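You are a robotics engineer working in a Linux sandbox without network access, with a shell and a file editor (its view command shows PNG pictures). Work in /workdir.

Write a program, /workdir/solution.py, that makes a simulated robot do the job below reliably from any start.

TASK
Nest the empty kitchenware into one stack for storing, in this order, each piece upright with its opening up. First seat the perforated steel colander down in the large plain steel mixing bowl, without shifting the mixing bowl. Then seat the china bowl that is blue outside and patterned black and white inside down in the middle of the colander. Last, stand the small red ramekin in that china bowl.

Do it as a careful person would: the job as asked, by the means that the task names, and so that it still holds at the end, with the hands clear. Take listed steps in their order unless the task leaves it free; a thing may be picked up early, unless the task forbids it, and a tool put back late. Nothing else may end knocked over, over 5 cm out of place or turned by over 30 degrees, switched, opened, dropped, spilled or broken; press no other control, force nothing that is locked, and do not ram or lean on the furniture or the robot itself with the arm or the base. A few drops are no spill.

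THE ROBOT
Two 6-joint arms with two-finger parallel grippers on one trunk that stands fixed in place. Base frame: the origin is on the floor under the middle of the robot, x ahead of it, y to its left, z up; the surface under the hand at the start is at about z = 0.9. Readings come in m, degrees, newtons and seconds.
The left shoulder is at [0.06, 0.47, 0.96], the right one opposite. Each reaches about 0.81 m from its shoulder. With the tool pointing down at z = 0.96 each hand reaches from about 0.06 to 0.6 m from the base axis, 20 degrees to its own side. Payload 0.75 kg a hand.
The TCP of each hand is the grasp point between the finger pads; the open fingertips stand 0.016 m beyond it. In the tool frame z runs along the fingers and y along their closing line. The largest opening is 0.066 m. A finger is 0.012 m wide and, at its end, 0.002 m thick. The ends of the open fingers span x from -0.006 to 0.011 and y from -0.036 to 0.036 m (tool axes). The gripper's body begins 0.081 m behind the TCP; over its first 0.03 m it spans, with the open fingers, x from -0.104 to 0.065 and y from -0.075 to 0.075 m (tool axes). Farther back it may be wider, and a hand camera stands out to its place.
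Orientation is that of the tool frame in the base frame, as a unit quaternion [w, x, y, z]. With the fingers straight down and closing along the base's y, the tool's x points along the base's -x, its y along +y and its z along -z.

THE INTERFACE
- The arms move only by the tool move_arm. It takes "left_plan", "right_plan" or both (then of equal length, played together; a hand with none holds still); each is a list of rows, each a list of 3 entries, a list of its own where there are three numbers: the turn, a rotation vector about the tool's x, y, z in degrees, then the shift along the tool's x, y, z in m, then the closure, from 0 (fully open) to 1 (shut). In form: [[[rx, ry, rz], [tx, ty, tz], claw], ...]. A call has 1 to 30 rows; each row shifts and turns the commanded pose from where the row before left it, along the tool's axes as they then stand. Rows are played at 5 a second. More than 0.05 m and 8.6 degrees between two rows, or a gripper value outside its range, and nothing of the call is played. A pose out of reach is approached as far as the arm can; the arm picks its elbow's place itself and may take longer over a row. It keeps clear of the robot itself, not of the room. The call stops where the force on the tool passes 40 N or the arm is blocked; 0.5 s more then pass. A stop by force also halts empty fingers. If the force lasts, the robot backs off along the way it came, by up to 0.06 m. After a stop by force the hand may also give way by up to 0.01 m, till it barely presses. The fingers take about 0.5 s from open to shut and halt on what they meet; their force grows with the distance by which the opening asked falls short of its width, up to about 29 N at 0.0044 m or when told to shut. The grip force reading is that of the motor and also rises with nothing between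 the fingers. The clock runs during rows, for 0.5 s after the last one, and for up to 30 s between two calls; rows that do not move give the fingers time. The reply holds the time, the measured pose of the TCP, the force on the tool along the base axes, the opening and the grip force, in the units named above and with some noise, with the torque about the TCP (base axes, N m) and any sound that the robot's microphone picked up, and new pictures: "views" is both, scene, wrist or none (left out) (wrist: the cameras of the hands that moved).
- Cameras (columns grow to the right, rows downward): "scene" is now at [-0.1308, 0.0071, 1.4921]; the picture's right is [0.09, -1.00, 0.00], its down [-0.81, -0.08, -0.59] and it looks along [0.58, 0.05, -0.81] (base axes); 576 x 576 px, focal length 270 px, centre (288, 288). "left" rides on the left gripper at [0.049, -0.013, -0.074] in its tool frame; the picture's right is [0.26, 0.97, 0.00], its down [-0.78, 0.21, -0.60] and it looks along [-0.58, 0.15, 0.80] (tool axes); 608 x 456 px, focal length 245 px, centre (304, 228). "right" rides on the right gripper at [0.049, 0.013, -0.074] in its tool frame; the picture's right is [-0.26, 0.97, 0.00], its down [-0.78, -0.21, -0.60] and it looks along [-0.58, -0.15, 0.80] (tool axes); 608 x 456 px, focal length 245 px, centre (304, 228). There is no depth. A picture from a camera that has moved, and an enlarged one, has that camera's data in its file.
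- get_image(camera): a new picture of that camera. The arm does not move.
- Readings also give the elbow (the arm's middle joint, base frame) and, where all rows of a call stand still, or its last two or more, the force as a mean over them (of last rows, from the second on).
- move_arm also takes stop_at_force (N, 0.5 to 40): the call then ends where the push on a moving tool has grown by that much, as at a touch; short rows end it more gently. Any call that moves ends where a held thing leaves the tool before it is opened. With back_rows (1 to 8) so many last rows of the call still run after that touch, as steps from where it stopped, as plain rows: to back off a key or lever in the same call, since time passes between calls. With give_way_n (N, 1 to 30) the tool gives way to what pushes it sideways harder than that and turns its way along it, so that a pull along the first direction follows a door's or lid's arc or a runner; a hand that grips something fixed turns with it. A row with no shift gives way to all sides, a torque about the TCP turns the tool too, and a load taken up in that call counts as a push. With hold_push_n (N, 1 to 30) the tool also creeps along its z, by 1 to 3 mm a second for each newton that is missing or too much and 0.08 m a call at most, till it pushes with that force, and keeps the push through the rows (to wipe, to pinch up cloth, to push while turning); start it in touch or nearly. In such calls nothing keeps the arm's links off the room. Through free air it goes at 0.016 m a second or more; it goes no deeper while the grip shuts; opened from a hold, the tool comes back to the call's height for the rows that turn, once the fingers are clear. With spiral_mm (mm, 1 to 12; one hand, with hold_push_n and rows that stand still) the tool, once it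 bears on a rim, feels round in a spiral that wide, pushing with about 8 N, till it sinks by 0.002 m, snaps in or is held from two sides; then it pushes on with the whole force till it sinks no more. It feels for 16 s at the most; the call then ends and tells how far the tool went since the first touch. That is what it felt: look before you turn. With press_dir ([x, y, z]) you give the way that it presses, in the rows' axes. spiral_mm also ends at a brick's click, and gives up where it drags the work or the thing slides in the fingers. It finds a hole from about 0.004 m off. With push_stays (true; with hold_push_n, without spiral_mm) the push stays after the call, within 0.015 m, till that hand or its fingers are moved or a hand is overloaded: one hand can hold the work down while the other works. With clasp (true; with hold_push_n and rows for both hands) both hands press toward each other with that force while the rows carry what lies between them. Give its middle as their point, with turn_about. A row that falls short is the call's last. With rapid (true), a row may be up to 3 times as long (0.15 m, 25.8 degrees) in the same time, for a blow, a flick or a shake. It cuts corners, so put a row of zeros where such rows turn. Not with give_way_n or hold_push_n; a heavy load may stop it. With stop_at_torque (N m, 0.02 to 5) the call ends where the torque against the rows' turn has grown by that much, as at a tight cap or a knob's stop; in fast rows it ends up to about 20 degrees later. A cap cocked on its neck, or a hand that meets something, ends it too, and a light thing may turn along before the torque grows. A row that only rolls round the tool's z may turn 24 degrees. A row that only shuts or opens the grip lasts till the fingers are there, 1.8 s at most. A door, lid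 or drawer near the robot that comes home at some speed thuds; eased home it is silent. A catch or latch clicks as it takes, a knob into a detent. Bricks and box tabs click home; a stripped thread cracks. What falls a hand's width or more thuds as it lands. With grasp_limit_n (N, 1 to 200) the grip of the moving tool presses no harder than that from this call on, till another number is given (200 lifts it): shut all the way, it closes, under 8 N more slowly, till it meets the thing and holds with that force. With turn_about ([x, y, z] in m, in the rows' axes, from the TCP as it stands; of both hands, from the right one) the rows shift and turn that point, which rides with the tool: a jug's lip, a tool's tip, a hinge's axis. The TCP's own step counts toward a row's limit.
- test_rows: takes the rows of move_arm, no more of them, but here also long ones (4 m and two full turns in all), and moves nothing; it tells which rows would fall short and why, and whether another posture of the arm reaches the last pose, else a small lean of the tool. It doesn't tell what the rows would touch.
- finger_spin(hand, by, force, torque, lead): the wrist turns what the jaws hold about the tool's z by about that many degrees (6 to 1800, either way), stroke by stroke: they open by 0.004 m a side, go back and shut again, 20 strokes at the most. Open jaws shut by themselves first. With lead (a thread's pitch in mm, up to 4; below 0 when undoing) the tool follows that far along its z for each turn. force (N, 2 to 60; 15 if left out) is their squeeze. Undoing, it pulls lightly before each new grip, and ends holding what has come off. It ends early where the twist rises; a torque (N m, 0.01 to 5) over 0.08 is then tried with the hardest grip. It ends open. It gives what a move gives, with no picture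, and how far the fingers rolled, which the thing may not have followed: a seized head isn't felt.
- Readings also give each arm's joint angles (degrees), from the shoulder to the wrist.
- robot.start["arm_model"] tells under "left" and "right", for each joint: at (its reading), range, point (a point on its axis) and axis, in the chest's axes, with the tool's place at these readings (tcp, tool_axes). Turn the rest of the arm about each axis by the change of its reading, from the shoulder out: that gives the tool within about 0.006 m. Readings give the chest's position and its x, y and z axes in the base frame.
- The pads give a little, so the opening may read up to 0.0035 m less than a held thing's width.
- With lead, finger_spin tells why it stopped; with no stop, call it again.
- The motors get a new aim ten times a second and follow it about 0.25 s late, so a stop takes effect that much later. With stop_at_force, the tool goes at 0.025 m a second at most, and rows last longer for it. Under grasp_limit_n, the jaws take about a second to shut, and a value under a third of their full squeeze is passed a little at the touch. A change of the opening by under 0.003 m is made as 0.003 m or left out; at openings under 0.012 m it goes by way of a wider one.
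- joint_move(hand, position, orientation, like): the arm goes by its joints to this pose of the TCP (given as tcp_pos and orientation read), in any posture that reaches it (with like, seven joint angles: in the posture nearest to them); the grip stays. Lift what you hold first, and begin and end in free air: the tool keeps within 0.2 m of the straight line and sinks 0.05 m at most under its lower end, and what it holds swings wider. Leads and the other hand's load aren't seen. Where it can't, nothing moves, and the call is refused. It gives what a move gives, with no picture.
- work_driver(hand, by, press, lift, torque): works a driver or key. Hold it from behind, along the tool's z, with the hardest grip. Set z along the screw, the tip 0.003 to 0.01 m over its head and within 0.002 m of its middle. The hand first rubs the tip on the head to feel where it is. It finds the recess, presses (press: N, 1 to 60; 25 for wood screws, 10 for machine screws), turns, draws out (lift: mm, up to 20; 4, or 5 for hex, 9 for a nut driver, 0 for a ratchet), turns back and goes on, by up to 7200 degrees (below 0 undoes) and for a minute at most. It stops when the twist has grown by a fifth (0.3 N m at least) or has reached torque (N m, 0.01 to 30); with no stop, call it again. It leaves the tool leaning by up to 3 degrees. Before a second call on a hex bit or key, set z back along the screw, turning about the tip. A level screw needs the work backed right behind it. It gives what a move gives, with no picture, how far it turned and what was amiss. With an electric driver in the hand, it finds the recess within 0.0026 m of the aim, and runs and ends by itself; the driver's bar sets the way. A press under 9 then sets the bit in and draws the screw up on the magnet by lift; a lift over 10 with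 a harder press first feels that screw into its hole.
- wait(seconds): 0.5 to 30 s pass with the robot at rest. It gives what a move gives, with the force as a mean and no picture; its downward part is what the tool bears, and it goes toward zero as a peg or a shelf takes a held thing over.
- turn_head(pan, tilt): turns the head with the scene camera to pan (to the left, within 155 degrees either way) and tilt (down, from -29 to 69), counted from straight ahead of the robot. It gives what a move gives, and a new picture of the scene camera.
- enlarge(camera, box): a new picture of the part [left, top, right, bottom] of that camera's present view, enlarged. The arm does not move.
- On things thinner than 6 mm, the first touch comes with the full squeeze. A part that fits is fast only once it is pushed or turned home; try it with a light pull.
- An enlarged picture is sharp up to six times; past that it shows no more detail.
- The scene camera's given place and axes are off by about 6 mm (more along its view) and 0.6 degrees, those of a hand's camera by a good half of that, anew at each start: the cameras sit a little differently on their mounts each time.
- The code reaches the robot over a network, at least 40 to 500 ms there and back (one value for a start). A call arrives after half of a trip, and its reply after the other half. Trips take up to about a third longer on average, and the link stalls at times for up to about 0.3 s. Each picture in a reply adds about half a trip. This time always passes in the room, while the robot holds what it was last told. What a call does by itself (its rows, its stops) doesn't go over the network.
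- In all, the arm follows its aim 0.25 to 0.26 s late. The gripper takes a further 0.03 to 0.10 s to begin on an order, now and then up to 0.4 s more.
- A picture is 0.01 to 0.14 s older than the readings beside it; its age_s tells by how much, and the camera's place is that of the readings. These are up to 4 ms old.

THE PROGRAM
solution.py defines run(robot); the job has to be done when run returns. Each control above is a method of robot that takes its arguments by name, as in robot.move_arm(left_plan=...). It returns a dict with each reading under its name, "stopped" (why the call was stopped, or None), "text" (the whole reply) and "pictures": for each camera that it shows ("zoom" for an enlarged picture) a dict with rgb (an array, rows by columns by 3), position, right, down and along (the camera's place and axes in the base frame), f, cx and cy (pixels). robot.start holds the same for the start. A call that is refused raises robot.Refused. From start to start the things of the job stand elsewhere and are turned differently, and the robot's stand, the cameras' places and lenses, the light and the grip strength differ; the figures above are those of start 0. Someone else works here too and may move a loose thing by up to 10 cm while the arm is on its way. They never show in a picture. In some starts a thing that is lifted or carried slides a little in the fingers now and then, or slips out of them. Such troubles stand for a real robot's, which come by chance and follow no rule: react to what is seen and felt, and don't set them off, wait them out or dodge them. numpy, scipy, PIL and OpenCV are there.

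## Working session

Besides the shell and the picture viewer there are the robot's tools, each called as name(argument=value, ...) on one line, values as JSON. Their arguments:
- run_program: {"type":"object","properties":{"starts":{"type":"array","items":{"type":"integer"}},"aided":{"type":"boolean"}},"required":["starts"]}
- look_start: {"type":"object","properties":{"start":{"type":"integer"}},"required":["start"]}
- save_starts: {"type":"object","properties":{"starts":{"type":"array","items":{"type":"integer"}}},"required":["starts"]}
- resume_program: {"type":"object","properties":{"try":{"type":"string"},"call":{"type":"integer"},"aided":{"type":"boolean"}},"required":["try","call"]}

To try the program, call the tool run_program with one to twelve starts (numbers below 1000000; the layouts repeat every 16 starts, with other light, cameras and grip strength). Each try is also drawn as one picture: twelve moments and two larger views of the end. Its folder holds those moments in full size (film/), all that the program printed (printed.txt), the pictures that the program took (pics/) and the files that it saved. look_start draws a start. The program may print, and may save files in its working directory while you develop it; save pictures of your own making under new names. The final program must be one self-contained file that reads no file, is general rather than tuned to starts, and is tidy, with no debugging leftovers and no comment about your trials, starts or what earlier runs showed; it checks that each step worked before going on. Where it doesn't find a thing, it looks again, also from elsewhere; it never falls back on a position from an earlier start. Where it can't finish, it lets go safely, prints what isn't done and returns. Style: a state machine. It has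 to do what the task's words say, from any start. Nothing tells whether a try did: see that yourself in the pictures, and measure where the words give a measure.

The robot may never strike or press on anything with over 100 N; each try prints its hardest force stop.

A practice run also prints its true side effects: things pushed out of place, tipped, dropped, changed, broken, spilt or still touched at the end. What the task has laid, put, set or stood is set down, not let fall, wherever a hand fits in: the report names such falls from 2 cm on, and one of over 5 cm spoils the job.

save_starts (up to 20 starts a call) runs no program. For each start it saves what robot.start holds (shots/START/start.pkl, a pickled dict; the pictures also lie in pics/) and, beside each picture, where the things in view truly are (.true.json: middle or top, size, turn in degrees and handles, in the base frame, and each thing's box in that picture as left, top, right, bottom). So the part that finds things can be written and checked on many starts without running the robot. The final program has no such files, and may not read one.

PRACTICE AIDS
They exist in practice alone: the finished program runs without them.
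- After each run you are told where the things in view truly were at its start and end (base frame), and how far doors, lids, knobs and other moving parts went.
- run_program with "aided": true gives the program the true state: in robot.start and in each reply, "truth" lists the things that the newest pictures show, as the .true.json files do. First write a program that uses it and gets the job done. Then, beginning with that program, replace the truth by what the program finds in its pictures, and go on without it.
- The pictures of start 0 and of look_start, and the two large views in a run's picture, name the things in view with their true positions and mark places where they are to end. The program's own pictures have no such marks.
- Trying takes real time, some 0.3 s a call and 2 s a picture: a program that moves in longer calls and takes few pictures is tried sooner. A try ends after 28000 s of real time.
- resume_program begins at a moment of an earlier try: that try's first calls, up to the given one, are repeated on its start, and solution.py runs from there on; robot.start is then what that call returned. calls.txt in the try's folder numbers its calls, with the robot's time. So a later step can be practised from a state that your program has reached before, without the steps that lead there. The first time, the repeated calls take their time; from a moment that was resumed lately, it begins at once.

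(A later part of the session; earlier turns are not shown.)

View /workdir/pics/a.png

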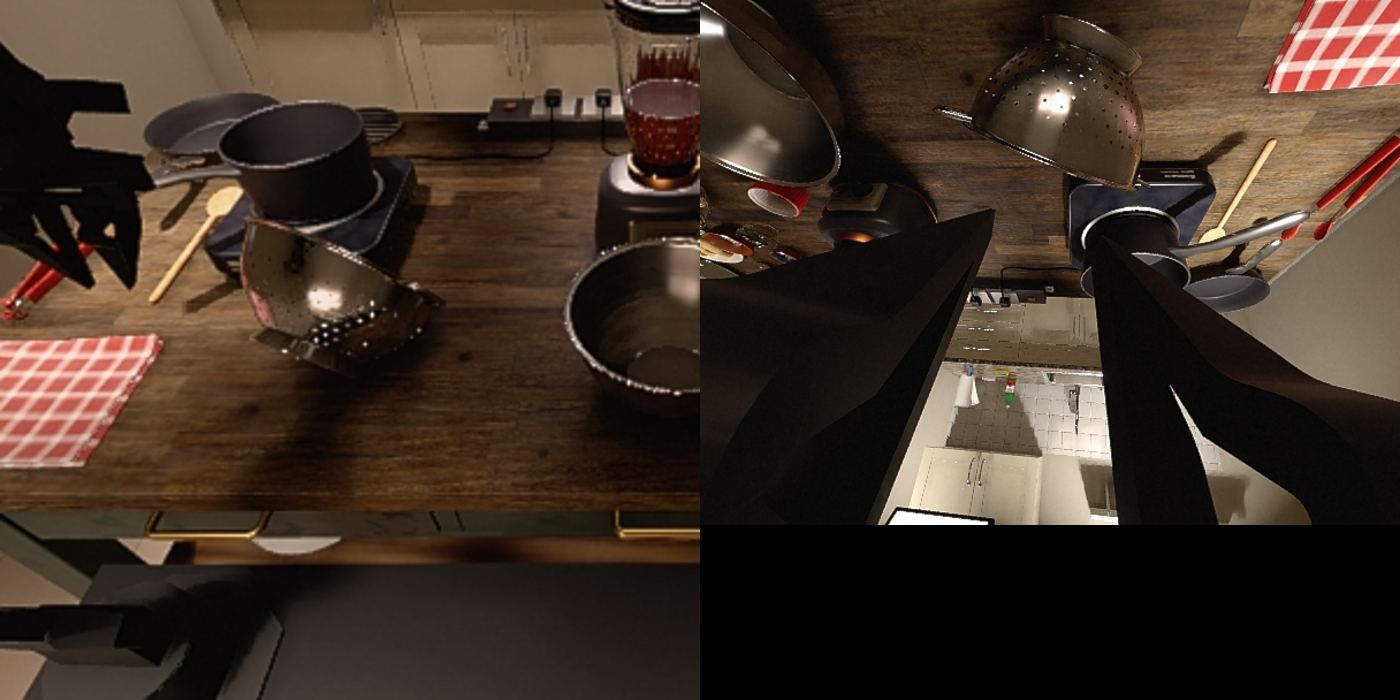

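```bash
cd /workdir/dev && wc -l p*.py && cat mk.sh && cat p1_base.py p3_arm.py
```

```text
  196 p1_base.py
  231 p2_vision.py
  187 p3_arm.py
  158 p4_plan.py
  537 p5_job.py
 1309 total
#!/bin/sh
cd /workdir/dev
cat p1_base.py p2_vision.py p3_arm.py p4_plan.py p5_job.py > core.py
if [ "$1" = final ]; then cp core.py ../solution.py; else cat core.py dev_tail.py > ../solution.py; fi
python3 -m py_compile ../solution.py
"""Nest the colander, the china bowl and the ramekin in the steel mixing bowl.

Every piece is round, so it is found by fitting its rim to a picture, and it is
carried by a pinch on its rim. The states of the job are

    survey -> next_piece -> locate -> sight_stack -> approach -> close_in -> grasp
           -> lift -> carry -> lower -> release -> inspect -> next_piece

with straighten for a piece that lies crooked in the stack, and recover after any step that fails.
"""
from collections import namedtuple
from contextlib import suppress
from copy import copy
from dataclasses import dataclass
from itertools import combinations, product

import cv2
import numpy as np
from scipy.spatial.transform import Rotation

UP = np.array([0.0, 0.0, 1.0])
COUNTER_Z = 0.9
WORK_AREA = ((0.17, 0.86), (-0.75, 0.66))       # x and y limits of the search
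FULL_GAP = 0.066
TIP = 0.016                     # fingertips beyond the TCP

Rim = namedtuple('Rim', 'centre axis')      # middle of a piece's rim, and its up direction
Pose = namedtuple('Pose', 'p R')            # place, and axes as columns
Standing = namedtuple('Standing', 'ware rim')
UNMOVED = Pose(np.zeros(3), np.eye(3))

# A round edge, depth under the rim. It shows from where the way to the eye has more than
# the given share of the direction (outward, upward).
Ring = namedtuple('Ring', 'radius depth outward upward share', defaults=(0.0, 0.0, 0.0, -1.0))


@dataclass(frozen=True)
class Ware:
    """A round vessel. Lengths in m, heights from its foot, angles in degrees."""
    name: str
    rings: tuple                # the edges that a camera sees
    wall: tuple                 # (radius, height) of the outside, from the foot to the rim
    hollow: tuple               # the same for the inside
    pinch_depth: float = 0.0    # of the fingertips under the rim
    pinch_lean: float = 0.0     # of the fingers from the piece's axis, with the wall
    thickness: float = 0.0      # of the wall
    release_gap: float = 0.0    # how far the fingers open inside the stack
    colour: str = ''            # of the outside, if it is not steel
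    handle: tuple = ()          # (outward, sideways) along the wire of one of two handles

    @property
    def radius(self):
        return self.wall[-1][0]

    @property
    def height(self):
        return self.wall[-1][1]

    @property
    def extent(self):
        return max([self.radius] + [np.hypot(*corner) for corner in self.handle])

    def radius_at(self, height):
        radii, heights = np.transpose(self.wall)
        return np.interp(height, heights, radii)

    def floor_at(self, radius):
        return np.interp(radius, *np.transpose(self.hollow))


MIXING_BOWL = Ware(
    'mixing bowl', rings=(Ring(0.1298), Ring(0.1215, 0.004, -0.45, 0.89, 0.4)),
    wall=((0.047, 0), (0.063, 0.01), (0.085, 0.03), (0.102, 0.055), (0.115, 0.085), (0.1225, 0.12), (0.13, 0.125)),
    hollow=((0.045, 0.002), (0.06, 0.0095), (0.083, 0.03), (0.1, 0.055), (0.113, 0.085), (0.121, 0.121),
            (0.128, 0.125)))
COLANDER = Ware(
    'colander', rings=(Ring(0.1203), Ring(0.1122, 0.004, -0.45, 0.89, 0.4)),
    wall=((0.06, 0), (0.056, 0.02), (0.082, 0.04), (0.096, 0.06), (0.107, 0.085), (0.113, 0.12), (0.12, 0.125)),
    hollow=((0.05, 0.023), (0.077, 0.04), (0.091, 0.06), (0.102, 0.085), (0.111, 0.121), (0.118, 0.125)),
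    pinch_depth=0.026, pinch_lean=14, thickness=0.002, release_gap=0.034,
    handle=((0.12, -0.032), (0.142, -0.026), (0.147, -0.019), (0.147, 0.019), (0.142, 0.026), (0.12, 0.032)))
CHINA_BOWL = Ware(
    'china bowl', rings=(Ring(0.0925),),
    wall=((0.04, 0), (0.045, 0.006), (0.064, 0.02), (0.079, 0.036), (0.089, 0.055), (0.094, 0.075)),
    hollow=((0.04, 0.0065), (0.058, 0.02), (0.074, 0.036), (0.085, 0.055), (0.091, 0.075)),
    pinch_depth=0.026, pinch_lean=16, thickness=0.004, release_gap=0.014, colour='blue')
RAMEKIN = Ware(
    'ramekin', rings=(Ring(0.043), Ring(0.0418, 0.046, 1.0, 0.0, 0.15)),
    wall=((0.04, 0), (0.043, 0.005), (0.045, 0.046)),
    hollow=((0.036, 0.005), (0.041, 0.046)),
    pinch_depth=0.018, pinch_lean=4, thickness=0.005, release_gap=0.018, colour='red')
ORDER = (MIXING_BOWL, COLANDER, CHINA_BOWL, RAMEKIN)


# ---------------------------------------------------------------- geometry

def unit(v):
    return v / np.maximum(np.linalg.norm(v, axis=-1, keepdims=True), 1e-12)


def dot(a, b):
    return np.sum(a * b, axis=-1)


def level_distance(a, b):
    return np.linalg.norm((a - b)[..., :2], axis=-1)


def turn(vector):
    return Rotation.from_rotvec(vector).as_matrix()


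def turn_vector(matrix):
    return Rotation.from_matrix(matrix).as_rotvec()


def degrees_between(a, b):
    return np.degrees(np.arccos(np.clip(dot(a, b), -1, 1)))


def swing(a, b):
    """The least rotation that takes the direction a to b."""
    return turn(unit(np.cross(a, b)) * np.radians(degrees_between(a, b)))


def wrapped(angle):
    return (angle + np.pi) % (2 * np.pi) - np.pi


def bearing(vector):
    return np.arctan2(vector[1], vector[0])


def heading(angle):
    return np.array([np.cos(angle), np.sin(angle), 0.0])


def round_angles(count):
    return np.arange(count) * 2 * np.pi / count


def plane_axes(axis):
    """Two directions across an axis; the base's x and y for an upright one."""
    first = unit(np.cross([0.0, 1.0, 1e-6], axis))
    return first, np.cross(axis, first)


def spokes(axis, angles):
    """Directions across one axis or many, at these angles round it."""
    first, second = plane_axes(axis)
    return np.cos(angles)[:, None] * first[..., None, :] + np.sin(angles)[:, None] * second[..., None, :]


def placed(pose, points):
    return pose.p + points @ pose.R.T


def chained(outer, inner):
    return Pose(placed(outer, inner.p), outer.R @ inner.R)


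def inverse(pose):
    return Pose(-pose.R.T @ pose.p, pose.R.T)


def rim_of(frame):
    return Rim(frame.p, frame.R[:, 2])


def rim_frame(rim, outward):
    """The frame at the middle of a rim, with z along its axis and x toward the pinch."""
    x = unit(outward - rim.axis * (outward @ rim.axis))
    return Pose(rim.centre, np.column_stack([x, np.cross(rim.axis, x), rim.axis]))


def foot_of(ware, rim):
    return rim.centre - ware.height * rim.axis


def rim_points(ware, rim):
    return rim.centre + ware.extent * spokes(rim.axis, round_angles(24))


def ware_points(ware):
    """Points all over the outside of a piece, in its rim frame."""
    heights = np.unique(np.r_[np.arange(0, ware.height, 0.005), np.array(ware.wall)[:, 1]])
    rings = ware.radius_at(heights)[:, None, None] * spokes(UP, round_angles(36))
    return (rings + (heights - ware.height)[:, None, None] * UP).reshape(-1, 3)


def handle_points(ware, angle):
    """Points along the wire of both handles in the rim frame, if one of them is at this angle from its x."""
    corners = np.array(ware.handle)
    wire = np.concatenate([np.linspace(a, b, 6, endpoint=False) for a, b in zip(corners, corners[1:])])[2:]
    wire = np.concatenate([wire, -wire])
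    return wire[:, :1] * heading(angle) + wire[:, 1:] * heading(angle + np.pi / 2) - 0.005 * UP


# ---------------------------------------------------------------- the arms

EMPTY_GAP = 0.0007              # shut fingers that read less hold nothing
RESERVE = 0.017                 # kept from the ends of the reach: a straight arm reads its friction as a large force
EASE = 0.015                    # kept besides, where it can be


def box(xs, ys, zs):
    return np.array(list(product(xs, ys, zs)), float)


def fingers(gap):
    """Corners of the two wedge-shaped fingers in the tool frame."""
    corners = np.concatenate([box((-0.004, 0.009), (0, 0.002), (TIP,)),
                              box((-0.028, 0.028), (0.005, 0.026), (-0.052,)),
                              box((-0.02, 0.02), (0.007, 0.026), (-0.08,))]) + [0, gap / 2, 0]
    return corners, corners * [1, -1, 1]


GRIPPER_BODY = (box((-0.021, 0.021), (-0.077, 0.077), (-0.079, -0.107)),        # rail
                box((0.02, 0.064), (-0.025, 0.025), (-0.074, -0.1)),            # hand camera
                box((-0.124, -0.04), (-0.025, 0.025), (-0.096, -0.145)),        # bracket opposite it
                box((-0.04, 0.04), (-0.035, 0.035), (-0.107, -0.22)))           # wrist


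def hand_points(gap):
    """Points all over the gripper, in the tool frame."""
    points = [np.linspace(a, b, 25 if max(a[2], b[2]) > 0 else 7)
              for part in fingers(gap) + GRIPPER_BODY for a, b in combinations(part, 2)]
    points = np.unique(np.concatenate(points).round(4), axis=0)
    return points[np.unique((points / [0.006, 0.002, 0.003]).round(), axis=0, return_index=True)[1]]


def opening_points(gap):
    """The same, with the way that the fingertips take as they open to this gap."""
    passed = np.concatenate([hand_points(part * gap) for part in (0.25, 0.5, 0.75)])
    return np.concatenate([hand_points(gap), passed[passed[:, 2] > TIP - 0.005]])


def backed(pose, distance):
    """The pose drawn back along the fingers."""
    return Pose(pose.p - distance * pose.R[:, 2], pose.R)


class Setback(Exception):
    """A step did not work."""


class Arm:
    """One arm: what it reaches, what it last read, and moves through poses of the TCP."""

    def __init__(self, robot, hand):
        self.robot, self.hand = robot, hand
        self.sign = 1 if hand == 'left' else -1
        model = robot.start['arm_model'][hand]
        shoulder, elbow, wrist = (np.array(model['point'][joint]) for joint in (1, 3, 5))
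        self.shoulder = robot.start['chest position'] + shoulder @ np.array(robot.start['chest axes'])
        self.upper_length, self.fore_length = np.linalg.norm(elbow - shoulder), np.linalg.norm(wrist - elbow)
        self.hand_length = np.linalg.norm(model['tcp'] - wrist)
        self.most_bend, self.most_roll = (np.radians(model['range'][joint][1]) for joint in (5, 6))
        self.reserve = RESERVE          # grows when a move near the end of the reach is stopped
        self.rest = Pose(self.shoulder + [0.24, 0, 0.2], np.diag([-1.0, 1.0, -1.0]))
        self.read(robot.start)
        self.aim = self.pose            # the commanded pose
        self.opening = FULL_GAP         # the commanded gap

    def read(self, reply):
        w, x, y, z = reply[self.hand + '_orientation']
        self.pose = Pose(np.array(reply[self.hand + '_tcp_pos']), Rotation.from_quat([x, y, z, w]).as_matrix())
        self.elbow = np.array(reply[self.hand + '_elbow'])
        self.gap = reply[self.hand + '_finger_gap']

    @property
    def holding(self):
        return self.opening == 0 and self.gap > EMPTY_GAP

    def wrist(self, pose):
        return pose.p - self.hand_length * pose.R[:, 2]

    def forearm(self, pose):
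        """The direction of the forearm for this pose, with the elbow up."""
        line = self.wrist(pose) - self.shoulder
        distance = np.linalg.norm(line)
        cosine = (distance ** 2 + self.fore_length ** 2 - self.upper_length ** 2) / (2 * distance * self.fore_length)
        return turn(np.arccos(min(cosine, 1)) * heading(bearing(line) + np.pi / 2)) @ line / distance

    def overreach(self, pose):
        """By how much a pose is too far away or bends the wrist too far; below zero if it is within reach."""
        stretch = np.linalg.norm(self.wrist(pose) - self.shoulder) - self.upper_length - self.fore_length
        bend = np.arccos(self.forearm(pose) @ pose.R[:, 2]) - self.most_bend
        return max(stretch, bend * self.hand_length) + self.reserve

    def roll(self, pose):
        """How far the hand is rolled about its fingers, as a share of what the wrist allows."""
        hinge = np.cross(self.forearm(pose), pose.R[:, 2]) @ pose.R
        return abs(np.arctan2(hinge[0], hinge[1])) / self.most_roll

    def crowds_shoulder(self, pose):
        rail = placed(pose, GRIPPER_BODY[0])
        return level_distance(rail, self.shoulder).min() < 0.11 and rail[:, 2].min() < self.shoulder[2] + 0.15

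    def leant(self, pose, pivot, ease=EASE):
        """The pose, turned about a point so that the wrist comes toward the shoulder, until it is within reach."""
        step = turn(np.radians(1.0) * heading(bearing(self.shoulder - pivot) + np.pi / 2))
        for _ in range(50):
            if self.overreach(pose) <= -ease:
                break
            pose = Pose(pivot + step @ (pose.p - pivot), step @ pose.R)
        return pose

    def pointing(self, point, ease=EASE / 3):
        """The pose with the fingertips at a point and the fingers as steep as the reach allows."""
        upright = turn(bearing(point - self.shoulder) * UP) @ self.rest.R
        return self.leant(Pose(point + TIP * UP, upright), point, ease)

    def lookout(self, target):
        """A pose on this arm's side from which the hand camera looks down on a place."""
        inward = heading(bearing(self.shoulder - target))
        distance = np.clip(level_distance(self.shoulder, target) - 0.2, 0.1, 0.36)
        for height in np.arange(1.36, 1.2, -0.01):
            pitch = min(np.arctan2(height - target[2], distance) + np.radians(22), np.radians(100))
            along, sideways = -np.cos(pitch) * inward - np.sin(pitch) * UP, np.cross(inward, UP)
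            axes = np.column_stack([np.cross(sideways, along), sideways, along])
            pose = Pose(target + distance * inward + (height - target[2]) * UP + axes @ [-0.05, 0, 0.075], axes)
            if self.overreach(pose) < -EASE:
                break
        return pose

    def parts(self):
        """The gripper and the forearm as convex bodies."""
        forearm = np.concatenate([joint + box(*[(-0.035, 0.035)] * 3) for joint in (self.wrist(self.pose), self.elbow)])
        return [placed(self.pose, part) for part in fingers(self.gap) + GRIPPER_BODY] + [forearm]

    def row(self, goal):
        step = chained(inverse(self.aim), goal)
        self.aim = goal
        return [np.degrees(turn_vector(step.R)).tolist(), step.p.tolist(), 1 - self.opening / FULL_GAP]

    def play(self, poses):
        """Command these poses, one a row."""
        for first in range(0, len(poses), 30):
            before = self.aim
            try:
                reply = self.robot.move_arm(**{self.hand + '_plan': [self.row(p) for p in poses[first:first + 30]]})
            except self.robot.Refused as refusal:
                self.aim = before
                raise Setback(f'a move was refused: {refusal}')
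            self.read(reply)
            if reply['stopped'] or 'out of reach' in reply['text']:
                slipped = self.opening == 0 and not self.holding
                if not slipped and self.overreach(self.pose) > -2 * EASE:
                    self.reserve += EASE / 2
                self.aim = self.pose
                raise Setback(f'a move ended early: {reply["stopped"] or "out of reach"}')

    def travel(self, goals, step=0.03):
        """Go through poses at up to step m a row, easing in and out, and keeping within reach on the way."""
        path = [self.aim] + goals
        turns = [turn_vector(a.R.T @ b.R) for a, b in zip(path, path[1:])]
        marks = np.cumsum([0] + [max(np.linalg.norm(b.p - a.p) / step,
                                     np.degrees(np.linalg.norm(spin)) / min(6.5, 300 * step), 1e-6)
                                 for a, b, spin in zip(path, path[1:], turns)])
        speeds = np.ones(int(np.ceil(marks[-1])) + 1)
        speeds[[0, -1]] = 0.5
        poses = []
        for mark in np.cumsum(speeds) / speeds.sum() * marks[-1]:
            leg = min(np.searchsorted(marks, mark), len(goals)) - 1
            part = (mark - marks[leg]) / (marks[leg + 1] - marks[leg])
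            a, b = path[leg], path[leg + 1]
            pose = Pose(a.p + part * (b.p - a.p), a.R @ turn(part * turns[leg]))
            poses.append(self.leant(pose, pose.p, -EASE / 2))
        self.play(poses + poses[-1:])

    def steer(self, goals, step):
        """Travel with the command as far beyond each goal as the soft arm now trails it."""
        lead, twist = np.clip(self.aim.p - self.pose.p, -0.035, 0.035), self.aim.R @ self.pose.R.T
        self.travel([Pose(goal.p + lead, twist @ goal.R) for goal in goals], step)

    def set_gap(self, opening):
        self.opening = opening
        self.play([self.aim] * 5)

    def park(self):
        if np.linalg.norm(self.aim.p - self.rest.p) > 0.01:
            self.travel([self.rest], 0.04)
```

```bash
cd /workdir/dev && cat p5_job.py
```

```text
# ---------------------------------------------------------------- the cameras

HEAD_POSES = ((0, 48), (-25, 48), (25, 48))
SCOUTED = ((0.55, 0.3), (0.62, 0.0), (0.35, 0.0))     # places that a hand camera looks at, on its own side

Sighting = namedtuple('Sighting', 'rim handles')


def steel_sighting(view, ware, rim):
    """A sighting of this steel piece, or None if the rim is another's: only the colander has handles."""
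    handles, strength = find_handles(view, COLANDER, rim)
    if (strength > 0.38) != bool(ware.handle) or not looks_like_steel(view, ware, rim):
        return None
    return Sighting(rim, handles if ware.handle else None)


class Camera:
    """A camera, with a correction of its given place and axes."""
    doubt = 1.0                 # how far off it is without that, against the scene camera

    def __init__(self, robot, name, arms):
        self.robot, self.name, self.arms = robot, name, arms
        self.correction = UNMOVED
        self.whole = None

    def view(self, picture):
        """A view in which the arms are left out."""
        view = View(picture)
        for arm in self.arms:
            if arm.hand == self.name:
                for part in arm.parts()[:2]:
                    view.hide(view.cover(part, 0.0015))
        view.move(self.correction)
        for arm in self.arms:
            if arm.hand != self.name:
                for part in arm.parts():
                    if view.depth(part).min() > 0.05:
                        view.hide(view.cover(part, 0.005))
        return view

    def zoom(self, points, margin):
        """An enlarged view of these points and margin (m) round them."""
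        size = np.array(self.whole.free.shape[::-1])
        pixels = self.whole.pixel(points)
        low, high = pixels.min(0), pixels.max(0)
        half = (high - low).max() / 2 + margin * self.whole.focal / self.whole.depth(points).mean()
        half = np.clip(half, size.max() / 12, size.min() / 2)
        middle = np.clip((low + high) / 2, half, size - half)
        corners = [int(round(value)) for value in np.r_[middle - half, middle + half]]
        return self.view(self.robot.enlarge(camera=self.name, box=corners)['pictures']['zoom'])

    def align(self, seen, true):
        """Correct the camera so that a rim that it has seen comes to lie where it truly is."""
        righting = swing(seen.axis, true.axis)
        motion = Pose(true.centre - righting @ seen.centre, righting)
        self.correction = chained(motion, self.correction)
        self.whole.move(motion)

    def levelled(self, rim, z):
        """Where a rim is that is known to be level and at the height z, whatever the camera's own tilt."""
        eye = self.whole.eye
        return Rim(self.whole.at_height(eye + swing(rim.axis, UP) @ (rim.centre - eye), z), UP)

    def examine(self, ware, place, known):
        """What a close look, past the known pieces, shows of this piece standing upright about a place, or None."""
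        guess = Rim(place, UP)
        if not self.whole.frames(rim_points(ware, guess)):
            return None
        view = self.zoom(rim_points(ware, guess), 0.035)
        for other in known:
            if level_distance(other.rim.centre, view.eye) < level_distance(place, view.eye):
                view = view.past(*other)
        rim = fit_rim([view], ware, guess, 0.016, 2.0 * self.doubt, strict=True)
        if not rim or degrees_between(rim.axis, UP) > 7 * self.doubt:
            return None
        if abs((view.eye[2] - place[2]) / (view.eye[2] - rim.centre[2]) - 1) > 0.06 * self.doubt:
            return None
        if not ware.colour:
            return steel_sighting(view, ware, rim)
        return Sighting(rim, None) if colour_match(view, ware, rim.centre[None], rim.axis)[0] > 0.3 else None

    def search(self, ware, z, known):
        """Search the last whole view for a piece with its rim at the height z, apart from the known ones."""
        for place in likely_places(self.whole, ware, z, WORK_AREA, 4):
            if all(level_distance(place, rim.centre) > other.radius for other, rim in known):
                sighting = self.examine(ware, place, known)
                if sighting:
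                    return sighting
        return None


class Head(Camera):
    def face(self, pan, tilt):
        self.whole = self.view(self.robot.turn_head(pan=pan, tilt=tilt)['pictures'][self.name])


class HandCamera(Camera):
    """Its correction holds only until its arm moves."""
    doubt = 1.8

    def look(self):
        self.correction = UNMOVED
        self.whole = self.view(self.robot.get_image(camera=self.name)['pictures'][self.name])
        return self.whole


# ---------------------------------------------------------------- the job

MAX_SETBACKS = 7                # for one piece
ON_COUNTER = (0.008, 0.008, 0.002)      # how far off the place of a standing thing may be, along x, y and z
TOUCHDOWN = 0.005               # a piece this near its seat is let go
MOST_DROP = 0.045               # where the hand fits no deeper into the stack, it is let go up to this high
TIPS_GAP = 0.004                # of fingers that are used to push
PRESS = 0.005                   # how far they are aimed beyond what they push on
LOOSE_GAP = 0.022               # the fingers open no wider before they have begun to rise out of the stack
PRIED_GAP = 0.012               # a piece that holds the shut fingers farther apart has swung down in them
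HELD_UP = 0.013                 # a hand that stays this far above its command rests on something


class Job:
    """The state machine. Each state is a method that returns the next state; a Setback leads to recover."""

    def __init__(self, robot):
        self.robot = robot
        self.arms = [Arm(robot, hand) for hand in ('left', 'right')]
        self.head = Head(robot, 'scene', self.arms)
        self.hand_cameras = {arm: HandCamera(robot, arm.hand, self.arms) for arm in self.arms}
        self.stack = []             # what is nested so far, from the mixing bowl up
        self.witnesses = []         # the cameras that are lined up on the stack
        self.setbacks = 0
        self.ware = MIXING_BOWL     # the piece whose turn it is
        self.rim = None             # where it was found
        self.arm = None             # the arm that moves it
        self.pinch = None           # the plan for taking it
        self.way_up = []            # the tool's poses from where it took the piece to the height of the carry
        self.way_over = []          # and from there to the stack and down into it
        self.grip = None            # the tool's true pose in the piece's rim frame
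        self.read_grip = None       # the same for the tool's pose as it is read
        self.side = None            # the bearing of the pinch over the stack

    def run(self):
        state = self.survey
        while state and self.setbacks <= MAX_SETBACKS + 3:
            try:
                state = state()
            except (Setback, self.robot.Refused) as problem:
                print(f'{self.ware.name}: {problem}')
                self.setbacks += 1
                state = self.recover
        left = [ware.name for ware in ORDER[max(1, len(self.stack)):]]
        print(f'Not done: nesting the {", the ".join(left)}.' if left else 'All pieces are nested.')

    @property
    def landmark(self):
        """The piece that has the top rim of the stack."""
        return self.stack[:2][-1]

    @property
    def seat(self):
        return seat_in(self.stack[-1], self.ware)

    # ------------------------------------------------------------ looking

    def look_round(self, ware, z, known):
        """Look from the head for an upright piece with its rim at the height z."""
        for pan, tilt in HEAD_POSES:
            self.head.face(pan, tilt)
            sighting = self.head.search(ware, z, known)
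            if sighting:
                return sighting._replace(rim=Rim(self.head.whole.at_height(sighting.rim.centre, z), UP))
        return None

    def scout(self, ware, z, known):
        """Look for it with the hand cameras; a Setback if they don't see it either."""
        for arm in reversed(self.arms):
            camera = self.hand_cameras[arm]
            for x, y in SCOUTED:
                arm.travel([arm.lookout(np.array([x, arm.sign * y, z]))], 0.04)
                camera.look()
                sighting = camera.search(ware, z, known)
                if sighting:
                    break
            arm.park()
            if sighting:
                return sighting._replace(rim=camera.levelled(sighting.rim, z))
        raise Setback(f'the {ware.name} is not to be seen')

    def find(self, ware, z, known=()):
        return self.look_round(ware, z, known) or self.scout(ware, z, known)

    def look_into_stack(self):
        """The present piece, if it lies in the stack already."""
        self.head.face(*HEAD_POSES[0])
        self.witnesses = [self.head]
        return self.sighting_in_stack(self.stack_views(self.seat))

    def sighting_in_stack(self, views):
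        seat = self.seat
        rim = self.fit_in_stack(views, seat, 0.008, 4.0, strict=True)
        if not rim or np.linalg.norm(rim.centre - seat.centre) > 0.06 or rim.centre[2] < seat.centre[2] - 0.015:
            return None
        return Sighting(rim, None) if self.ware.colour else steel_sighting(views[0], self.ware, rim)

    def rim_from_hand(self):
        """The present piece, as the camera of the hand that hovers over it places it."""
        view = self.hand_cameras[self.arm].look()
        rim = fit_rim([view], self.ware, self.rim, 0.014, 3.5, strict=not self.setbacks)
        if not rim or np.linalg.norm(rim.centre - self.rim.centre) > 0.035:
            raise Setback('it is not where it was')
        return rim

    def landmark_from_head(self):
        ware, rim = self.landmark
        self.head.face(*HEAD_POSES[0])
        return fit_rim([self.head.zoom(rim_points(ware, rim), 0.03)], ware, rim, ON_COUNTER, 1.0)

    def shift_stack(self, rim):
        """Take note of where the landmark now is."""
        shift = (rim.centre - self.landmark.rim.centre) * [1, 1, 0]
        self.stack = [Standing(ware, Rim(old.centre + shift, old.axis)) for ware, old in self.stack]

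    def stack_views(self, rim):
        """Close views of the stack and of the present piece about this pose."""
        points = np.concatenate([rim_points(*self.landmark), rim_points(self.ware, rim)])
        return [camera.zoom(points, 0.025) for camera in self.witnesses]

    def fit_in_stack(self, views, guess, shift, tilt, strict=False):
        """The present piece, over or in the stack; searched for more widely if it isn't near the guess."""
        views = [view.into(*self.landmark) for view in views]
        return (fit_rim(views, self.ware, guess, shift, tilt, least=0.15, strict=strict)
                or fit_rim(views, self.ware, guess, 0.025, 14.0, strict=strict))

    def first_sight(self, guess):
        """Views of the held piece over the stack, and its rim; if the cameras disagree, the scene camera's alone."""
        for cameras in (self.witnesses, [self.head]):
            self.witnesses = cameras
            views = self.stack_views(guess)
            rim = self.fit_in_stack(views, guess, 0.014, 3.0)
            if rim and degrees_between(rim.axis, guess.axis) < 18:
                return views, rim
        raise Setback('it does not show over the stack')

    def next_sight(self, guess):
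        """The same on the way down; where the hand hides the piece, the arm's readings must do."""
        views = self.stack_views(guess)
        rim = self.fit_in_stack(views, guess, 0.006, 3.0)
        near = rim and np.linalg.norm(rim.centre - guess.centre) < 0.012 + 0.2 * self.ware.radius
        return views, rim if near else guess

    def fit_landmark(self, views, rim, guess, tilt):
        """The landmark, as it shows past the present piece."""
        views = [view.past(self.ware, rim) for view in views]
        return fit_rim(views, self.landmark.ware, guess, ON_COUNTER, tilt, least=0.15)

    def is_seated(self, rim):
        """Whether the present piece is upright and down in the middle; judged more mildly after several setbacks."""
        tilt, miss = (9, 0.015) if self.setbacks < 3 else (15, 0.025)
        off = foot_of(self.ware, rim) - foot_of(self.ware, self.seat)
        return degrees_between(rim.axis, UP) < tilt and np.linalg.norm(off) < miss

    # ------------------------------------------------------------ holding

    def pinch_pose(self, rim):
        return chained(rim_frame(rim, self.pinch.outward), self.pinch.astride)

    def grip_on(self, rim):
        pose = self.arm.pose
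        return chained(inverse(rim_frame(rim, pose.p - rim.centre)), pose)

    def held_frame(self, grip):
        return chained(self.arm.pose, inverse(grip))

    def check_hold(self):
        if not self.arm.holding:
            raise Setback('it is not in the fingers')
        if self.arm.gap > PRIED_GAP:
            raise Setback('it hangs askew in the fingers')

    def feel(self):
        """Measure with the hand camera how the piece sits in the fingers; it mostly pivots about the pinch."""
        self.check_hold()
        view, frame = self.hand_cameras[self.arm].look(), self.held_frame(self.pinch.grip)
        pivot = frame.p + self.ware.radius * frame.R[:, 0]
        for shift, tilt in ((0.003, 6.0), (0.008, 14.0)):
            rim = fit_rim([view], self.ware, rim_of(frame), shift, tilt, least=0.1, pivot=pivot)
            if rim:
                change = chained(inverse(self.grip), self.grip_on(rim))
                self.grip, self.read_grip = chained(self.grip, change), chained(self.read_grip, change)
                return

    def seating(self, side=None):
        return plan_seating(self.arm, self.ware, self.pinch.body, self.grip, self.read_grip, self.stack, side)

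    def put_back(self):
        """Take the held piece back the way it came, higher if it has swung down, and set it where it was taken."""
        arm, way = self.arm, self.way_up + self.way_over
        reached = way[:1 + np.argmin([np.linalg.norm(pose.p - arm.pose.p) for pose in way])]
        up, over = reached[:len(self.way_up)], reached[len(self.way_up):]
        if over:
            sag = self.ware.radius if arm.gap > PRIED_GAP else 0.0
            back = [Pose(pose.p + sag * UP, pose.R) for pose in over[::-1] + up[-1:]]
            arm.travel([arm.leant(pose, pose.p) if sag else pose for pose in back], 0.016)
        if up[1:]:
            arm.travel(up[:0:-1], 0.008)
        with suppress(Setback):
            arm.steer(up[:1], 0.004)

    def let_go(self):
        """Open the fingers a little, draw them off the rim and take the hand away."""
        arm = self.arm
        if arm.opening == 0:
            least = min(arm.gap + 0.005, FULL_GAP)
            if self.ware.release_gap > LOOSE_GAP:
                arm.set_gap(max(LOOSE_GAP, least))
                arm.steer([backed(arm.pose, 0.016)], 0.006)
            arm.set_gap(max(self.ware.release_gap, least))
        rise = top_of(self.stack) + 0.1 - arm.pose.p[2]
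        if rise > 0:
            steps = ((0.014, 0.006, 0), (0.04, 0.006, 0), (0.04, max(0.02, rise - 0.04), EASE))
            poses = []
            for back, up, ease in steps:
                pose = Pose(backed(arm.pose, back).p + up * UP, arm.pose.R)
                poses.append(arm.leant(pose, backed(pose, -TIP).p, ease))
            arm.steer(poses[:2], 0.008)
            arm.travel(poses[2:], 0.02)
        arm.park()

    def park(self):
        for arm in self.arms:
            arm.park()

    # ------------------------------------------------------------ states

    def survey(self):
        """Find the mixing bowl, and level the scene camera on it."""
        self.park()
        z = COUNTER_Z + MIXING_BOWL.height
        guess = self.find(MIXING_BOWL, z).rim
        seen = fit_rim([self.head.zoom(rim_points(MIXING_BOWL, guess), 0.03)], MIXING_BOWL, guess, 0.016, 2.0)
        if not seen:
            raise Setback('it does not show from the head')
        self.stack = [Standing(MIXING_BOWL, self.head.levelled(seen, z))]
        self.head.align(seen, self.landmark.rim)
        return self.next_piece

    def next_piece(self):
        """Take the hands away and turn to the first piece that is not nested yet."""
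        self.park()
        if len(self.stack) == len(ORDER):
            return None
        if self.ware is not ORDER[len(self.stack)]:
            self.ware, self.rim, self.pinch, self.setbacks = ORDER[len(self.stack)], None, None, 0
            for arm in self.arms:
                arm.reserve = RESERVE
        return self.locate

    def locate(self):
        """Find the piece, and choose the hand and the pinch for it."""
        ware = self.ware
        sighting = self.rim and self.look_into_stack()
        self.rim, handles = sighting or self.find(ware, COUNTER_Z + ware.height, self.stack)
        if self.is_seated(self.rim):
            return self.inspect
        if sighting and ware is not COLANDER:
            return self.straighten
        failed = self.pinch if self.setbacks >= 3 else None
        pinches = [plan_pinch(arm, ware, self.rim, handles, self.stack, failed) for arm in self.arms]
        if not any(pinches):
            raise Setback('no hand reaches it')
        self.pinch = min(filter(None, pinches), key=lambda pinch: pinch.cost)
        self.arm = self.pinch.arm
        return self.sight_stack

    def sight_stack(self):
        """Line up the scene camera and the camera of the free hand on the stack."""
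        seen = self.landmark_from_head()
        if not seen:
            print('The stack is not where it was.')
            ware, last = self.landmark
            self.shift_stack(self.find(ware, last.centre[2]).rim)
            seen = self.landmark_from_head()
        if seen:
            self.shift_stack(seen)
        self.witnesses = [self.head]
        ware, rim = self.landmark
        free_arm, = (arm for arm in self.arms if arm is not self.arm)
        free_arm.opening = FULL_GAP
        free_arm.travel([free_arm.lookout(rim.centre)], 0.04)
        camera = self.hand_cameras[free_arm]
        rough = fit_rim([camera.look()], ware, rim, 0.025, 3.0) or rim
        seen = fit_rim([camera.zoom(rim_points(ware, rough), 0.03)], ware, rim, 0.025, 3.0, strict=True, tries=500)
        if seen:
            camera.align(seen, rim)
            self.witnesses.append(camera)
        return self.approach

    def approach(self):
        """Bring the open fingers over the place of the pinch."""
        arm = self.arm
        hover = backed(self.pinch_pose(self.rim), self.ware.pinch_depth + HOVER)
        above = hover.p + max(0.03, top_of(self.stack) + 0.1 - hover.p[2]) * UP
        arm.opening = self.pinch.gap
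        arm.travel([arm.leant(Pose(above, hover.R), above), hover])
        return self.close_in

    def close_in(self):
        """Find the rim with the hand camera and put the fingers astride it."""
        arm = self.arm
        rim = self.rim_from_hand()
        goal = self.pinch_pose(rim)
        arm.steer([backed(goal, self.ware.pinch_depth + 0.015), backed(goal, 0.008)], 0.012)
        arm.steer([goal], 0.006)
        if np.linalg.norm(arm.pose.p - goal.p) > 0.012:
            raise Setback('the fingers did not get round its rim')
        self.grip = self.pinch.grip
        self.read_grip = Pose(self.grip.p + (rim.centre - self.rim.centre) * UP, self.grip.R)
        return self.grasp

    def grasp(self):
        """Shut the fingers on the wall."""
        self.way_up, self.way_over = [self.arm.pose], []
        self.arm.set_gap(0.0)
        self.check_hold()
        return self.lift

    def lift(self):
        """Raise the piece, and check that it is still well in the fingers."""
        self.way_up += rise_over(self.arm, self.ware, self.read_grip, self.stack)
        self.arm.travel(self.way_up[1:], 0.014)
        self.feel()
        if backed(self.grip, -TIP).p[2] > -0.4 * self.ware.pinch_depth:
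            raise Setback('it has slid in the fingers')
        return self.carry

    def carry(self):
        """Bring the piece over the stack."""
        self.side = self.seating().side
        self.way_over = swing_over(self.arm, self.ware, self.read_grip, self.seat.centre, self.side, top_of(self.stack))
        self.arm.travel(self.way_over, 0.022)
        self.feel()
        return self.lower

    def lower(self):
        """Lower the piece in ever shorter steps, measuring it and the stack after each, until it is down."""
        arm, ware = self.arm, self.ware
        error = None                # the tool's true pose, in the frame of the one that is read
        landings = 0
        for _ in range(14):
            self.check_hold()
            self.way_over.append(arm.pose)
            guess = rim_of(self.held_frame(self.read_grip))
            views, rim = self.next_sight(guess) if error else self.first_sight(guess)
            self.read_grip = self.grip_on(rim)
            error = error or chained(inverse(self.read_grip), self.grip)
            self.grip = chained(self.read_grip, error)
            seen = self.fit_landmark(views, rim, self.landmark.rim, 0.5)
            if not seen and foot_of(ware, rim)[2] > top_of(self.stack) and self.setbacks < 3:
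                raise Setback('the stack does not show under it')
            nudged = seen and level_distance(seen.centre, self.landmark.rim.centre) > 0.002
            if nudged:
                self.shift_stack(seen)
            seating = self.seating(self.side)
            height = foot_of(ware, rim)[2] - foot_of(ware, rim_of(seating.frame))[2]
            if arm.pose.p[2] - arm.aim.p[2] > HELD_UP:
                arm.travel([arm.pose], 0.014)
                break
            if height < (0.009 if nudged else TOUCHDOWN) or landings == 4:
                break
            landings += height < 0.011
            left = 0.43 * height if height >= 0.011 else 0.002
            aim = Pose(seating.frame.p + left * UP, seating.frame.R)
            goal = carrying(arm, ware, self.read_grip, aim, min(EASE, left / 4))
            arm.steer([goal], np.clip(height / 8, 0.004, 0.014))
        if height + seating.rise > MOST_DROP:
            raise Setback('it does not go down into the stack')
        return self.release

    def release(self):
        """Leave the piece in the stack."""
        self.let_go()
        return self.inspect

    def inspect(self):
        """Check that the piece is seated, and see how the stack has settled under it."""
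        views = self.stack_views(self.seat)
        sighting = self.sighting_in_stack(views)
        if not sighting:
            raise Setback('it does not show in the stack')
        rim, before = sighting.rim, self.landmark.rim
        under = Rim(np.r_[rim.centre[:2], before.centre[2]], before.axis)
        seen = self.fit_landmark(views, rim, before, 2.0) or self.fit_landmark(views, rim, under, 2.0)
        if seen:
            if level_distance(seen.centre, before.centre) > 0.015:
                print('The mixing bowl has shifted.')
            self.shift_stack(seen)
            if self.landmark.ware is COLANDER:
                self.stack[1] = Standing(COLANDER, seen)
        if not self.is_seated(rim):
            raise Setback('it sits crooked in the stack')
        self.stack.append(Standing(self.ware, rim))
        return self.next_piece

    def straighten(self):
        """Draw a piece that lies crooked in the stack to the middle, with the fingertips on its floor."""
        ware = self.ware
        arm = self.arm = min(self.arms, key=lambda arm: level_distance(arm.shoulder, self.seat.centre))
        start, end = (foot_of(ware, rim) + ware.floor_at(0) * rim.axis for rim in (self.rim, self.seat))
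        for point in (start, end):
            if headroom(placed(arm.pointing(point), hand_points(TIPS_GAP)), self.stack, 0.0) < -PRESS:
                raise Setback('it lies crooked where no hand fits in')
        hover, above = (arm.pointing(np.r_[start[:2], top_of(self.stack) + rise], EASE) for rise in (HOVER, 0.085))
        arm.opening = TIPS_GAP
        arm.travel([above, hover])
        offset = foot_of(ware, self.rim_from_hand()) - foot_of(ware, self.rim)
        start, end = start + offset, end + offset
        arm.steer([arm.pointing(start + rise * UP) for rise in (0.06, 0.015)], 0.012)
        arm.steer([arm.pointing(point - PRESS * UP) for point in (start, end)], 0.003)
        arm.travel([arm.pointing(end + 0.06 * UP), above], 0.012)
        arm.park()
        return self.inspect

    def recover(self):
        """Empty the hand and take it away; then begin anew with the piece, or give up."""
        if self.arm:
            if self.arm.holding:
                self.put_back()
            self.let_go()
        if self.setbacks > MAX_SETBACKS:
            self.park()
            return None
        return self.next_piece if self.stack else self.survey


def run(robot):
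    Job(robot).run()
```

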